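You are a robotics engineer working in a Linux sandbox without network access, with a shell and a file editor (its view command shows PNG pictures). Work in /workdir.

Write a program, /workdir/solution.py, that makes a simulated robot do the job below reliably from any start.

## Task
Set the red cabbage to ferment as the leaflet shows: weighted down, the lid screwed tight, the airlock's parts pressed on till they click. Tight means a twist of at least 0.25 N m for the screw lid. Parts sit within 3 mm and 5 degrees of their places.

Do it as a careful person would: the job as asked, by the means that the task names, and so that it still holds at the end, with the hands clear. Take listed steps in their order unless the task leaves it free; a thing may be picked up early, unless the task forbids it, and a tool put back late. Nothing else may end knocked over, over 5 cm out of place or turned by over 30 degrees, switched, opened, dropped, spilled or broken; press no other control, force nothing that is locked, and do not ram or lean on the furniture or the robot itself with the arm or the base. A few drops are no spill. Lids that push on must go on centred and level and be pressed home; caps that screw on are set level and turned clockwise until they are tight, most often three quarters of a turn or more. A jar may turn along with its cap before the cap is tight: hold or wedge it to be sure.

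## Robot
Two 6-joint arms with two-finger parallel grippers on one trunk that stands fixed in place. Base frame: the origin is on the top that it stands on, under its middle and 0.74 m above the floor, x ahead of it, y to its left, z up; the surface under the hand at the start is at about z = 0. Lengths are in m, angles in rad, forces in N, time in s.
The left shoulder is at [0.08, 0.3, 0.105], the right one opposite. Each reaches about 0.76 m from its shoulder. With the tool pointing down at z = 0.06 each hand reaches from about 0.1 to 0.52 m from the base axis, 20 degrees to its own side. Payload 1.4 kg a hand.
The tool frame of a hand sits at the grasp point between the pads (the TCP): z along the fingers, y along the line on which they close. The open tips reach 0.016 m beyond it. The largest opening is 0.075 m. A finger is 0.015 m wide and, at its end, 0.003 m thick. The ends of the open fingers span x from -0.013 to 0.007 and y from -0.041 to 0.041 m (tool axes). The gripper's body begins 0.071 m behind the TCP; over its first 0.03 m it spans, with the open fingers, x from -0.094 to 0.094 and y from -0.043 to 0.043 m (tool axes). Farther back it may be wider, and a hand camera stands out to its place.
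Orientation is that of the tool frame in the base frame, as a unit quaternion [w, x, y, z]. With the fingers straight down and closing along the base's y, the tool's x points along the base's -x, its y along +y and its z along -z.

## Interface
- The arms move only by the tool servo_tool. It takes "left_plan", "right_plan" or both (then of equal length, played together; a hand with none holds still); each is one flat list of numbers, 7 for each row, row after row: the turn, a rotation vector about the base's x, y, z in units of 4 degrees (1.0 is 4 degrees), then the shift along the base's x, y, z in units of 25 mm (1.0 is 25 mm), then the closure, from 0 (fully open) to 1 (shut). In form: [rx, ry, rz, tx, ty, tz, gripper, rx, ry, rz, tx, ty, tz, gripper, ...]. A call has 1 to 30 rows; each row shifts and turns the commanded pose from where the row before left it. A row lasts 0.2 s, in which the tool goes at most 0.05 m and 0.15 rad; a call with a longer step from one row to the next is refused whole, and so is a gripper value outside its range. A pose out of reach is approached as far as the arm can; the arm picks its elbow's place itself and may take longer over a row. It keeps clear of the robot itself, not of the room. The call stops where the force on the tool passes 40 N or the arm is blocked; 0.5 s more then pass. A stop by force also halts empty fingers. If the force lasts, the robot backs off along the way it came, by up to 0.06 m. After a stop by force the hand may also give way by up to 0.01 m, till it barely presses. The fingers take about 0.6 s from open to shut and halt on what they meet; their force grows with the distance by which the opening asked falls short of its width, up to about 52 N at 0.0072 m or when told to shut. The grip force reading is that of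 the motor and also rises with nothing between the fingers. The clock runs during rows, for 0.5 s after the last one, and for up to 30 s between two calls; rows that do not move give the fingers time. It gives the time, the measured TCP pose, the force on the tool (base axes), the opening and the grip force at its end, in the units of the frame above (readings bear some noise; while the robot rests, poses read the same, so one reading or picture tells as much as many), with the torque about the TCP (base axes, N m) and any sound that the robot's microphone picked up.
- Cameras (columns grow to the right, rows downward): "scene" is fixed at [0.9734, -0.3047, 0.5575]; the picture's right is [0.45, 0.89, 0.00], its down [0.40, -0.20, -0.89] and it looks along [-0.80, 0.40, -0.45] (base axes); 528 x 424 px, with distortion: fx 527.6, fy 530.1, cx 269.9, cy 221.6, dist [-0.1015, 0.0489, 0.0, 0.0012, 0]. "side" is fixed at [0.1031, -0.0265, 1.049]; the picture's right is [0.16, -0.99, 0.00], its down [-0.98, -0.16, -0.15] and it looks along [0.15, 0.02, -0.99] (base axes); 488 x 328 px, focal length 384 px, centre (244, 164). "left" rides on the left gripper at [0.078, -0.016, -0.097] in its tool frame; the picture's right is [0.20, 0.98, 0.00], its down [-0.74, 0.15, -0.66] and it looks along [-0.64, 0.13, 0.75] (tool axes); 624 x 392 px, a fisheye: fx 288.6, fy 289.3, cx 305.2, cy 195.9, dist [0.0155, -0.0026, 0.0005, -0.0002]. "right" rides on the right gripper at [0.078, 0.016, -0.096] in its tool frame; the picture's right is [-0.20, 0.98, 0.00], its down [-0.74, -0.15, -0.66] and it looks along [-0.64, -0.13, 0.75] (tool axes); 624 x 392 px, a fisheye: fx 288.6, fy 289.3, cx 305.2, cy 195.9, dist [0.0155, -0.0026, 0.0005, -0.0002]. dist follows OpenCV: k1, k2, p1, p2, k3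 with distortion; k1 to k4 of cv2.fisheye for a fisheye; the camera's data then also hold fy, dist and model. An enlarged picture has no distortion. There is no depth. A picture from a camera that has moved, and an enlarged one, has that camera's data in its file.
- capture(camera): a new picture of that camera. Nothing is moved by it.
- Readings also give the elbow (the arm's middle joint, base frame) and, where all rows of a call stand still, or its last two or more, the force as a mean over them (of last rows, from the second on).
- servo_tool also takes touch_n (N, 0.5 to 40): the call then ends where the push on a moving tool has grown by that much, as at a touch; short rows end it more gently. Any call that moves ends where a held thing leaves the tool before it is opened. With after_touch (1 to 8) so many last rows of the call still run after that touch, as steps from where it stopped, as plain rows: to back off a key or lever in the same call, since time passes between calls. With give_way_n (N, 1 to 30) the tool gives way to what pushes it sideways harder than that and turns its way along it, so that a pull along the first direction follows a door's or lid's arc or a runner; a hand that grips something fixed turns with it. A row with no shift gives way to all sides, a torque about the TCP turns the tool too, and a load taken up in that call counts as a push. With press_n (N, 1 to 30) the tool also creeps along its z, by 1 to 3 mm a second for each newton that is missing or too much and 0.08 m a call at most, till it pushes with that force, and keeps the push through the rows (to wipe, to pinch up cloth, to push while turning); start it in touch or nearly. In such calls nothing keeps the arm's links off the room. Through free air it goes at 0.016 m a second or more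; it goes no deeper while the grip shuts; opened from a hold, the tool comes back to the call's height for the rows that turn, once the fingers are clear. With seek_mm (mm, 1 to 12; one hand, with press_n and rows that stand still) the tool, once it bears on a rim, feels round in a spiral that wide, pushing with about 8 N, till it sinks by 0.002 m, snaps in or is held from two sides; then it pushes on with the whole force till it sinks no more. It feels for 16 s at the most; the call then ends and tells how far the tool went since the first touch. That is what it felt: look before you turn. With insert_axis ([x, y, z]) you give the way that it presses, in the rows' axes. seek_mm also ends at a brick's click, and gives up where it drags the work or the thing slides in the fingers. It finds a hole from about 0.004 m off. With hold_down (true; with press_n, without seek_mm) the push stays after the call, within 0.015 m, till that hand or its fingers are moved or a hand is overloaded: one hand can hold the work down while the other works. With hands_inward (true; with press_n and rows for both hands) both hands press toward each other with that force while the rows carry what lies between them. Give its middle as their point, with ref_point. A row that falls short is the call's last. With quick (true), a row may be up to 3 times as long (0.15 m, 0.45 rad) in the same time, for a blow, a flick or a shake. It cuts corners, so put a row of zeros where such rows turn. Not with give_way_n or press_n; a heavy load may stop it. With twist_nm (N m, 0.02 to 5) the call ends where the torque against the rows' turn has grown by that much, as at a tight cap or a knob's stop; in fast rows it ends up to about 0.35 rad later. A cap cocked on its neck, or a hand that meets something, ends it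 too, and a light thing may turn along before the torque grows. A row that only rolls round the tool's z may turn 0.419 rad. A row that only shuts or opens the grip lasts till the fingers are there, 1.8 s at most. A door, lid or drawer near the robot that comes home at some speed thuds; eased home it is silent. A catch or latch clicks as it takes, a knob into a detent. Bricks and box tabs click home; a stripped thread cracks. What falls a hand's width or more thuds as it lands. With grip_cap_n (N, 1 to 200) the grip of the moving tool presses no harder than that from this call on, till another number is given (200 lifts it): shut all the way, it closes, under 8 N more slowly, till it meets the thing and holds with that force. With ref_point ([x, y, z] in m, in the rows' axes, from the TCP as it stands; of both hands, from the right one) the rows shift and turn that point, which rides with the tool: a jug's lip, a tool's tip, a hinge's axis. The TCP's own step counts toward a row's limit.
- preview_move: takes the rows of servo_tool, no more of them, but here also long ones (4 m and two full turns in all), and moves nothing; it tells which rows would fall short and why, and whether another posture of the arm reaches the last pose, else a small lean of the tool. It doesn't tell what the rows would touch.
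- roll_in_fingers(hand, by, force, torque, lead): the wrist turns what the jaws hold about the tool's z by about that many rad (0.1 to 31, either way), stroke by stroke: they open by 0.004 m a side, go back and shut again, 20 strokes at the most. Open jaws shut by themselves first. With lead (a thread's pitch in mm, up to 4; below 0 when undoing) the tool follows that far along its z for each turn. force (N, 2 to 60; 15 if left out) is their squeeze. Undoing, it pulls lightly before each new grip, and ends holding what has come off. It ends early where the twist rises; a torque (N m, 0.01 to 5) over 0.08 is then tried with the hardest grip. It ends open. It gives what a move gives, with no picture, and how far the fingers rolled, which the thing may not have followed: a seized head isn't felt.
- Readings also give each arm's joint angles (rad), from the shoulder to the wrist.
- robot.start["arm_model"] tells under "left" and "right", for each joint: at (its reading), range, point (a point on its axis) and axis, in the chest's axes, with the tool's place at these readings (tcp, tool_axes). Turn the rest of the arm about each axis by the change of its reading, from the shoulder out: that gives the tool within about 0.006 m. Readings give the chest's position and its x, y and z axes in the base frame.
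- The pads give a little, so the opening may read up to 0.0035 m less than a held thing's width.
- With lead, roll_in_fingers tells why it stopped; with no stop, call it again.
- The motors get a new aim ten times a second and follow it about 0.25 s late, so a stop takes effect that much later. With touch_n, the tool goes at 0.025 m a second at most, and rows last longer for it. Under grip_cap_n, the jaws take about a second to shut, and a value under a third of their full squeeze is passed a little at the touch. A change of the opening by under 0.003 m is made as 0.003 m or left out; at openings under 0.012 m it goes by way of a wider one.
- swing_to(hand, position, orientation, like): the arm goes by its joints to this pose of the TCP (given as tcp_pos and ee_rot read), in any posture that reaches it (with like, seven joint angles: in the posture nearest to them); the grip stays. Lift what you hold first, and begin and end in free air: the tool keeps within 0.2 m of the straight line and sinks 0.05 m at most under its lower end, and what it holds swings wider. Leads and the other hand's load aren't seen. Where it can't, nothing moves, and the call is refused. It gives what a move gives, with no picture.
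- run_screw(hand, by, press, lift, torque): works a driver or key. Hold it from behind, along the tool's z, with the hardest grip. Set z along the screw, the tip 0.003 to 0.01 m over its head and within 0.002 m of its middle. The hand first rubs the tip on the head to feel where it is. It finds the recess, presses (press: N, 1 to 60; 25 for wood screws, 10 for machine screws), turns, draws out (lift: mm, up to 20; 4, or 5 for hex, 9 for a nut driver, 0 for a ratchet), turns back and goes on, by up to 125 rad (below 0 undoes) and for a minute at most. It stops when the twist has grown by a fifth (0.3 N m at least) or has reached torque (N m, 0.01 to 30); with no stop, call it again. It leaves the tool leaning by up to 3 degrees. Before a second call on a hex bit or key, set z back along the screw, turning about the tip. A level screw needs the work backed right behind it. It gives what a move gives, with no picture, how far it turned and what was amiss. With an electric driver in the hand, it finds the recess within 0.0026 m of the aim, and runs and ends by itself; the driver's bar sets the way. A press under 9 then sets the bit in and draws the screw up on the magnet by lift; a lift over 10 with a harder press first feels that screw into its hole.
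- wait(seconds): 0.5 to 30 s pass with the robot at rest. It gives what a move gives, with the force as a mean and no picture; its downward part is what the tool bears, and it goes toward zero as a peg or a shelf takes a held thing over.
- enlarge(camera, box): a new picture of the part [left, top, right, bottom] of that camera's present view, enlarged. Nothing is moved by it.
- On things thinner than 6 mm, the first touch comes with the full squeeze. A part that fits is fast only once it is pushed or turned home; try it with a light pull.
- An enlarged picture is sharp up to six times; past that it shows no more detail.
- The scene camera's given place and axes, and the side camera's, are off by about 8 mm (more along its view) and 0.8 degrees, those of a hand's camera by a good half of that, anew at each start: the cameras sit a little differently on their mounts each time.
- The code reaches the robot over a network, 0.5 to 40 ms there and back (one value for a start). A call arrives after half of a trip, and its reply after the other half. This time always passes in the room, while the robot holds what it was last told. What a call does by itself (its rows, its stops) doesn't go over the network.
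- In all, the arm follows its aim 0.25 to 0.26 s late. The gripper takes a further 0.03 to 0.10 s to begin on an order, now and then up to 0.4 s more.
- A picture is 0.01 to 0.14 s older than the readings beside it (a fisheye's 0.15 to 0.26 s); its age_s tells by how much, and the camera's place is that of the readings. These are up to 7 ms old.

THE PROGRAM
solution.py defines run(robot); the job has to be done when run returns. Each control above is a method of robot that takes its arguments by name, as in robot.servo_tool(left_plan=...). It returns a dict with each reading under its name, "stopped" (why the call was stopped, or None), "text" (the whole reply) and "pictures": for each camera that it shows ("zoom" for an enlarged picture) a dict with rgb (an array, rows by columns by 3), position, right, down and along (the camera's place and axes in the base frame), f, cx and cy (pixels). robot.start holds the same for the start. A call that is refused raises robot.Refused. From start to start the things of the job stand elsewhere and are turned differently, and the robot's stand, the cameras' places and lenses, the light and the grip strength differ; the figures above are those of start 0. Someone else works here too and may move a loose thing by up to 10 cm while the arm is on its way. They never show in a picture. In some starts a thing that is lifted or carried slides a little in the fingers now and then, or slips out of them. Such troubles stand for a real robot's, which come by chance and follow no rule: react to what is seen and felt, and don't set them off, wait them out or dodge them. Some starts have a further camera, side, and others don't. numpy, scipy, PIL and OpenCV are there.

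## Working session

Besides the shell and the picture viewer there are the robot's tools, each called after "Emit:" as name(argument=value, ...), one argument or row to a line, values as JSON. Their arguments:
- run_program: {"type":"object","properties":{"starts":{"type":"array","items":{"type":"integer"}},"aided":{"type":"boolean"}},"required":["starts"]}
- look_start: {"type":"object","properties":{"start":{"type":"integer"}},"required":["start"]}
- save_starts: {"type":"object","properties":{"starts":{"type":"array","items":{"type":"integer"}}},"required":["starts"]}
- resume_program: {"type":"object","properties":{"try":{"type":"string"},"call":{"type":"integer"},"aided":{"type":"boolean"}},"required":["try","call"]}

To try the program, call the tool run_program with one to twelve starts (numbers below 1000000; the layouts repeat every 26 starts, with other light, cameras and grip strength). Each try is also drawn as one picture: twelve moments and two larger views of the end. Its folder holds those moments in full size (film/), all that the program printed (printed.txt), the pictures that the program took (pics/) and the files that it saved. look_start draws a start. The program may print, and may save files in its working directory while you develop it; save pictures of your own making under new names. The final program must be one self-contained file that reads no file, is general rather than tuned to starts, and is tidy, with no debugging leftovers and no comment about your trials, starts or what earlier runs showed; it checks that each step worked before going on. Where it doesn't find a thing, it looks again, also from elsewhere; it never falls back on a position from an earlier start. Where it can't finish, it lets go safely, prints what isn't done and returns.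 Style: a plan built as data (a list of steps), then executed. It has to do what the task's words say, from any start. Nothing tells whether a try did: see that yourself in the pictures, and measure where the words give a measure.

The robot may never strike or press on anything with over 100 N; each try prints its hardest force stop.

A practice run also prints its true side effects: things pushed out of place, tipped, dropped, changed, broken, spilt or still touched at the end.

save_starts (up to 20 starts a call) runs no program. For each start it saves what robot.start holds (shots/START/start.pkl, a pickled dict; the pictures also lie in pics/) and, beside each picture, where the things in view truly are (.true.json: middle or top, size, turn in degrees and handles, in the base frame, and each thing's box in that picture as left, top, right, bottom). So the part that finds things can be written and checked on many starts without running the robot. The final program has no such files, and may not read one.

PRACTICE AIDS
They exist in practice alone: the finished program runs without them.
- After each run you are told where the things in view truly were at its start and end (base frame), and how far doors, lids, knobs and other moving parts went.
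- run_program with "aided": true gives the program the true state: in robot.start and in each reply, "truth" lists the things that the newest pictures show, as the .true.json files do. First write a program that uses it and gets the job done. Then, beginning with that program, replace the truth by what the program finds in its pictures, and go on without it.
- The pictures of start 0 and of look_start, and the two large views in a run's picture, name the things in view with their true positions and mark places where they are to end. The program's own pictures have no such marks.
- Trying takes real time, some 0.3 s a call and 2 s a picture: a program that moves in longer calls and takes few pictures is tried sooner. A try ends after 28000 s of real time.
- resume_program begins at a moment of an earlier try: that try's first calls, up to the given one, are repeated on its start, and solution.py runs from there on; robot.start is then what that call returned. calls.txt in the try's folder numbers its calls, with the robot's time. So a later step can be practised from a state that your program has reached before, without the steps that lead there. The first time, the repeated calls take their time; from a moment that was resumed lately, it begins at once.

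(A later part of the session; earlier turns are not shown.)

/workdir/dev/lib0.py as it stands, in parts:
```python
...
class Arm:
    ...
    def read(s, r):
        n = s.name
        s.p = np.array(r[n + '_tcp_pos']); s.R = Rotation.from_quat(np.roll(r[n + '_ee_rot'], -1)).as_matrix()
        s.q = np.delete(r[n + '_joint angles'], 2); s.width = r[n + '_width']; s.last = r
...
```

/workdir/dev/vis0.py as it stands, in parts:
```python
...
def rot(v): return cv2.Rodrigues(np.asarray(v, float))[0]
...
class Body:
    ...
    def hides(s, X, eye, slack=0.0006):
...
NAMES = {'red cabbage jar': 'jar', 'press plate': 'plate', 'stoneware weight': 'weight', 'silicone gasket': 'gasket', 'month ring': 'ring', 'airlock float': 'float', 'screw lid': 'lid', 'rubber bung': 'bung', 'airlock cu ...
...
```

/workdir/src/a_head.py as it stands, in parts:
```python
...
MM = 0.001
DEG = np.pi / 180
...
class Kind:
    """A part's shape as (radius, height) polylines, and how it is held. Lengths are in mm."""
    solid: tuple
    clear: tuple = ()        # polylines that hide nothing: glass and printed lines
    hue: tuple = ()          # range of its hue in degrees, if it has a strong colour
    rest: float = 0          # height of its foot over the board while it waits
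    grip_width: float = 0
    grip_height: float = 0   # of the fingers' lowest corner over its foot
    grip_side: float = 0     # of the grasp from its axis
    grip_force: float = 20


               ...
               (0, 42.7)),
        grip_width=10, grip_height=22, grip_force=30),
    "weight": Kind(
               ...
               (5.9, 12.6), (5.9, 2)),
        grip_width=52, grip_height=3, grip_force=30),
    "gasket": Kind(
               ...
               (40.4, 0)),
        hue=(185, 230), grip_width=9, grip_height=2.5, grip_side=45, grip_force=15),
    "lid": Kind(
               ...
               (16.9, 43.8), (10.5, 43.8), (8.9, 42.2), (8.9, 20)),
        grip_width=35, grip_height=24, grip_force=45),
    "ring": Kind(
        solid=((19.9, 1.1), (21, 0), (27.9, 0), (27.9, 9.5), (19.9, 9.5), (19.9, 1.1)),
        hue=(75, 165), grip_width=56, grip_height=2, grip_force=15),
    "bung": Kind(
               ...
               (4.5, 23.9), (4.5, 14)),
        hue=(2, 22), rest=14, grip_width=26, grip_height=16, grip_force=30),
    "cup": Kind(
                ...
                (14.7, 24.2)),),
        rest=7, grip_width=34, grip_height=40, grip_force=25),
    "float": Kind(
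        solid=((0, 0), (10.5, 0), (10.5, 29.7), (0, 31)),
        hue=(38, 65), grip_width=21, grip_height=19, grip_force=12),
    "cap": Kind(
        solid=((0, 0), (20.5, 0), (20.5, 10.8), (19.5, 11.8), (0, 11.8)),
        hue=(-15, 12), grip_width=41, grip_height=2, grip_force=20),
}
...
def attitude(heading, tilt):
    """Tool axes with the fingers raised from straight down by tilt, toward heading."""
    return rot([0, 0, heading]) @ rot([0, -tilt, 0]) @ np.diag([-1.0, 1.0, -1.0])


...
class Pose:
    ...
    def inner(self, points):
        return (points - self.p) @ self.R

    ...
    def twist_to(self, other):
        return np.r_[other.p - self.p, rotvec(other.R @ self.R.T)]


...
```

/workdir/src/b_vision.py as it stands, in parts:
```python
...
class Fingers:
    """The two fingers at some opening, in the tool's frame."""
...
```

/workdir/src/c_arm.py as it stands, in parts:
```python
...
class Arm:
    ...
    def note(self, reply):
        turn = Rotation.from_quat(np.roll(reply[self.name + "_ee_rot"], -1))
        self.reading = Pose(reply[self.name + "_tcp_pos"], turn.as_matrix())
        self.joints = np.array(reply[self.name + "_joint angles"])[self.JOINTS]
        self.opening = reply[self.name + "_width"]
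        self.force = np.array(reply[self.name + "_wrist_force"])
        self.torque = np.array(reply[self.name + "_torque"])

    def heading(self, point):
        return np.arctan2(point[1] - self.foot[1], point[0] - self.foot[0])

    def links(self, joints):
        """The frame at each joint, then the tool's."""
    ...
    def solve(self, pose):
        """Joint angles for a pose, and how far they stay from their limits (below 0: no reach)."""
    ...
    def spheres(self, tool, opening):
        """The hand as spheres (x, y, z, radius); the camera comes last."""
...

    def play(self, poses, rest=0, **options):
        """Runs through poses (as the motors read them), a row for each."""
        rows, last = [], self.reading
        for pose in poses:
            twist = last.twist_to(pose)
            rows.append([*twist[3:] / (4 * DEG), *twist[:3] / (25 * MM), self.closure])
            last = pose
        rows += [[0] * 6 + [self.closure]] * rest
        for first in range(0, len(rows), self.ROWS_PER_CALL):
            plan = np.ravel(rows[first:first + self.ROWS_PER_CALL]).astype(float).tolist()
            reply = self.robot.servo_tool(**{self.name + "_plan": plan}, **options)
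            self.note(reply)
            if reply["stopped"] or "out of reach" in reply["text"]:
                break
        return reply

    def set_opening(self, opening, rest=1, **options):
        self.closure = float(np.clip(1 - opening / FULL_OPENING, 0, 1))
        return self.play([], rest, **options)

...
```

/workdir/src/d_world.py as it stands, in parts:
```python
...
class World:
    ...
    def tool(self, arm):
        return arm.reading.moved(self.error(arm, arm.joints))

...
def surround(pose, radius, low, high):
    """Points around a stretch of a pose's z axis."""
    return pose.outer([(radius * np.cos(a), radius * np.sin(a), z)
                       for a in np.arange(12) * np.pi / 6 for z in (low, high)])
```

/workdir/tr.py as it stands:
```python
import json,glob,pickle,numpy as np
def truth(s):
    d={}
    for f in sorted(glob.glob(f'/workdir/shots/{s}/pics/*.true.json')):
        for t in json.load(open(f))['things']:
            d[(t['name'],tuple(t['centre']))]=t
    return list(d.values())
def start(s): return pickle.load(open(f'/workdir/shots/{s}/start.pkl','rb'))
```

View /workdir/pics/m.png

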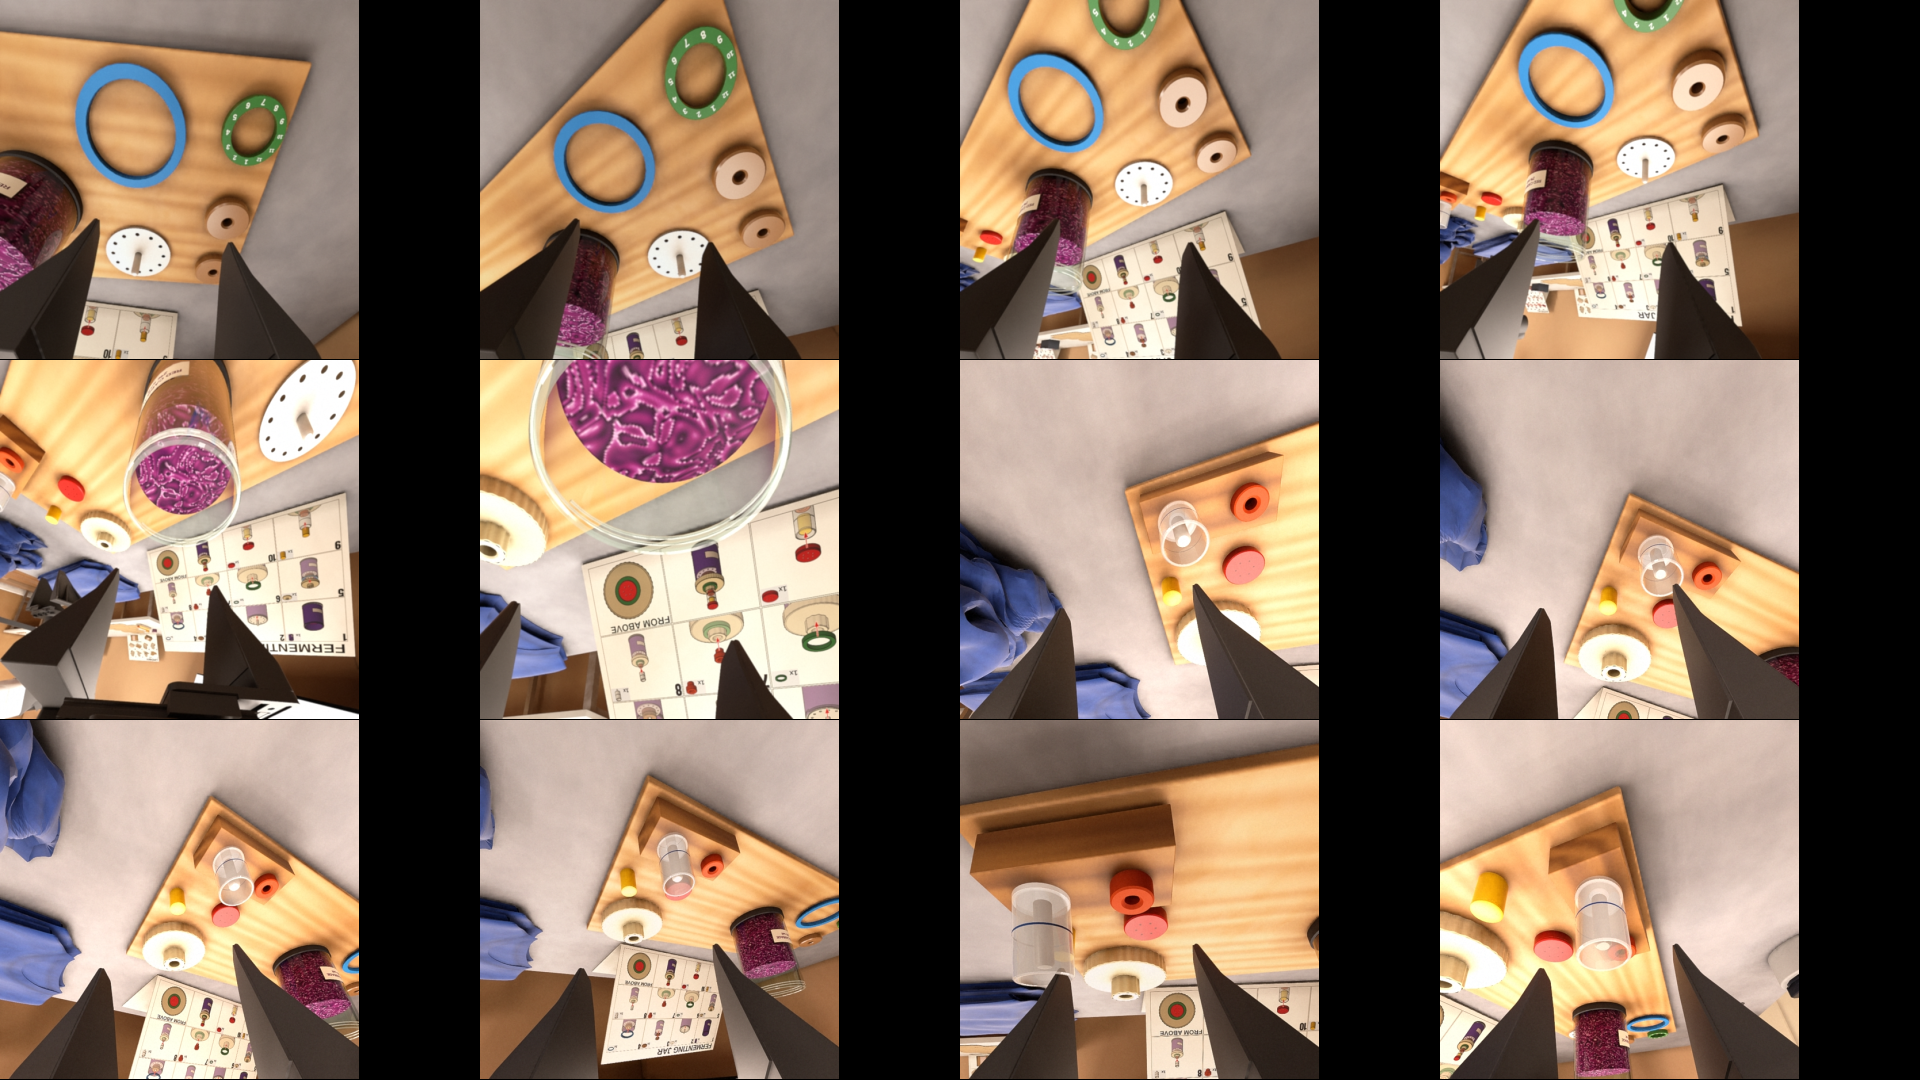

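```bash
cd /workdir && export OMP_NUM_THREADS=1 OPENBLAS_NUM_THREADS=1 && cat > dev/s1.py <<'EOF'
import sys,pickle,time; sys.path[:0]=['/workdir','/workdir/dev']
exec(''.join(open(f'/workdir/src/{n}.py').read() for n in ('a_head','b_vision','c_arm','d_world')))
np.set_printoptions(precision=2,suppress=True,linewidth=200)
import tr
class Rb: pass
rb=Rb(); rb.start=tr.start(0)
from vis0 import NAMES
for hand in ('left','right'):
    a=Arm(rb,hand); sg=a.side
    P=[]
    for s in range(26):
        for t in tr.truth(s):
            if t['name'] in NAMES and (t['centre'][1]*sg>0):
                P.append((s,t['name'],np.array(t['centre']),t['size']))
    G=np.array([(x,y*sg,0.02) for x in np.arange(0.08,0.56,0.02) for y in np.arange(-0.02,0.44,0.02) if np.hypot(x-0.06,y-0.3)>0.08])
    def vis(tool,X):
        cam=tool@a.mount; r=cam.inner(X); asd=np.hypot(r[:,0],r[:,1]); th=np.arctan2(asd,r[:,2])
        u=305+288*th*r[:,0]/asd; v=196+288*th*r[:,1]/asd
        return (abs(u-305)<175)&(v>8)&(v<290)&(np.linalg.norm(r,axis=1)<0.48)&~Fingers(0.075).hides(tool.inner(X),a.mount.p)
    PX=np.array([surround(Pose(c),sz[0]/2,-sz[2]/2,sz[2]/2) for _,_,c,sz in P])
    C=[]
    for x in (0.14,0.18,0.22,0.26,0.3,0.36):
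      for y in (0.12,0.2,0.26,0.32,0.38):
        for z in (0.2,0.23):
          for tilt in (10,15,20,25):
            for roll in (-100,-70,-35,0,35,70,100):
                p=np.array([x,y*sg,z]); tool=Pose(p,attitude(a.heading(p),tilt*DEG)@rot([0,0,sg*roll*DEG]))
                q,m=a.solve(tool)
                if m<0: continue
                cam=a.spheres(tool,0.075)[-1,:3]; L=a.links(q)
                d=min(np.linalg.norm(cam-(L[1].p+(L[2].p-L[1].p)*k)) for k in np.linspace(0,1,8))
                if d<0.09: continue
                C.append(((x,y,z,tilt,roll),vis(tool,G),vis(tool,PX.reshape(-1,3)).reshape(len(P),-1).mean(1)>0.85))
    print(hand,len(C))
    seen=np.zeros(len(G)); sp=np.zeros(len(P))
    for k in range(6):
        c=max((c for c in C if k>1 or c[0][1]>0.25),key=lambda c:(c[1]*0.15**seen).mean()+(c[2]*0.1**sp).mean()*2)
        seen+=c[1]; sp+=c[2]; print(c[0],(seen>0).mean().round(2),(seen>1).mean().round(2),(sp>0).mean().round(2))
EOF
python3 dev/s1.py
```

```text
left 913
(0.18, 0.26, 0.2, 25, 35) 0.56 0.0 0.74
(0.22, 0.32, 0.2, 20, 100) 0.73 0.45 0.88
(0.26, 0.12, 0.23, 15, 70) 0.9 0.53 1.0
(0.3, 0.2, 0.23, 15, -100) 0.95 0.68 1.0
(0.22, 0.12, 0.23, 20, -100) 0.96 0.8 1.0
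(0.18, 0.2, 0.2, 20, -100) 0.98 0.85 1.0
right 915
(0.22, 0.26, 0.2, 15, 35) 0.59 0.0 0.98
(0.22, 0.26, 0.2, 20, 100) 0.78 0.41 0.99
(0.26, 0.12, 0.23, 15, -100) 0.88 0.6 1.0
(0.22, 0.32, 0.2, 20, -70) 0.96 0.71 1.0
(0.22, 0.2, 0.2, 20, 70) 0.99 0.8 1.0
(0.18, 0.2, 0.2, 25, -100) 1.0 0.86 1.0
```

```bash
cd /workdir && python3 - <<'EOF'
import re
s=open('src/a_head.py').read()
s=s.replace("    grip_height: float = 0   # of the fingers' lowest corner over its foot\n","    grip_height: float = 0   # of the pads over its foot\n")
for old,new in (("grip_width=10, grip_height=22","grip_width=10, grip_height=27"),("grip_width=52, grip_height=3","grip_width=52, grip_height=9"),("grip_height=2.5, grip_side","grip_height=8.5, grip_side"),("grip_width=35, grip_height=24","grip_width=35, grip_height=31"),("grip_width=56, grip_height=2,","grip_width=56, grip_height=8,"),("grip_width=26, grip_height=16","grip_width=26, grip_height=23"),("grip_width=34, grip_height=40","grip_width=34, grip_height=45"),("grip_width=21, grip_height=19","grip_width=21, grip_height=25"),("grip_width=41, grip_height=2,","grip_width=41, grip_height=9,")):
    assert old in s, old
    s=s.replace(old,new)
open('src/a_head.py','w').write(s)

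s=open('src/c_arm.py').read()
old=s[s.index("    def play(self"):s.index("    def set_opening")]
new='''    def play(self, poses, rest=0, pace=35 * MM, **options):
        """Runs through poses (as the motors read them), with a row no longer than pace."""
        rows, last = [], self.reading
        for pose in poses:
            shift, turn = np.split(last.twist_to(pose), 2)
            count = int(max(np.linalg.norm(shift), 0.3 * np.linalg.norm(turn)) / pace) + 1
            rows += [[*turn / (4 * DEG * count), *shift / (25 * MM * count), self.closure]] * count
            last = pose
        rows += [[0] * 6 + [self.closure]] * rest
        for first in range(0, len(rows), self.ROWS_PER_CALL):
            plan = np.ravel(rows[first:first + self.ROWS_PER_CALL]).astype(float).tolist()
            reply = self.robot.servo_tool(**{self.name + "_plan": plan}, **options)
            self.note(reply)
            if reply["stopped"] or "out of reach" in reply["text"]:
                break
        return reply

'''
s=s.replace(old,new)
open('src/c_arm.py','w').write(s)
EOF
cat runs/006_start5/calls.txt | head -30; cat runs/005_start2/printed.txt | head -60 | cut -c1-250
```

```text
1 2.4 s servo_tool
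2 2.4 s enlarge
3 4.9 s servo_tool
4 4.9 s enlarge
5 7.8 s servo_tool
6 7.8 s enlarge
7 10.6 s servo_tool
8 10.6 s enlarge
9 12.3 s servo_tool
10 12.3 s enlarge
11 16.4 s servo_tool
12 16.4 s enlarge
13 19.6 s servo_tool
14 19.6 s enlarge
15 20.4 s servo_tool
16 20.4 s enlarge
17 20.4 s enlarge
18 21.1 s servo_tool
19 21.1 s enlarge
20 21.2 s enlarge
21 21.9 s servo_tool
22 21.9 s enlarge
23 21.9 s enlarge
24 22.7 s servo_tool
25 22.7 s enlarge
26 22.7 s enlarge
27 23.4 s servo_tool
28 23.4 s enlarge
```

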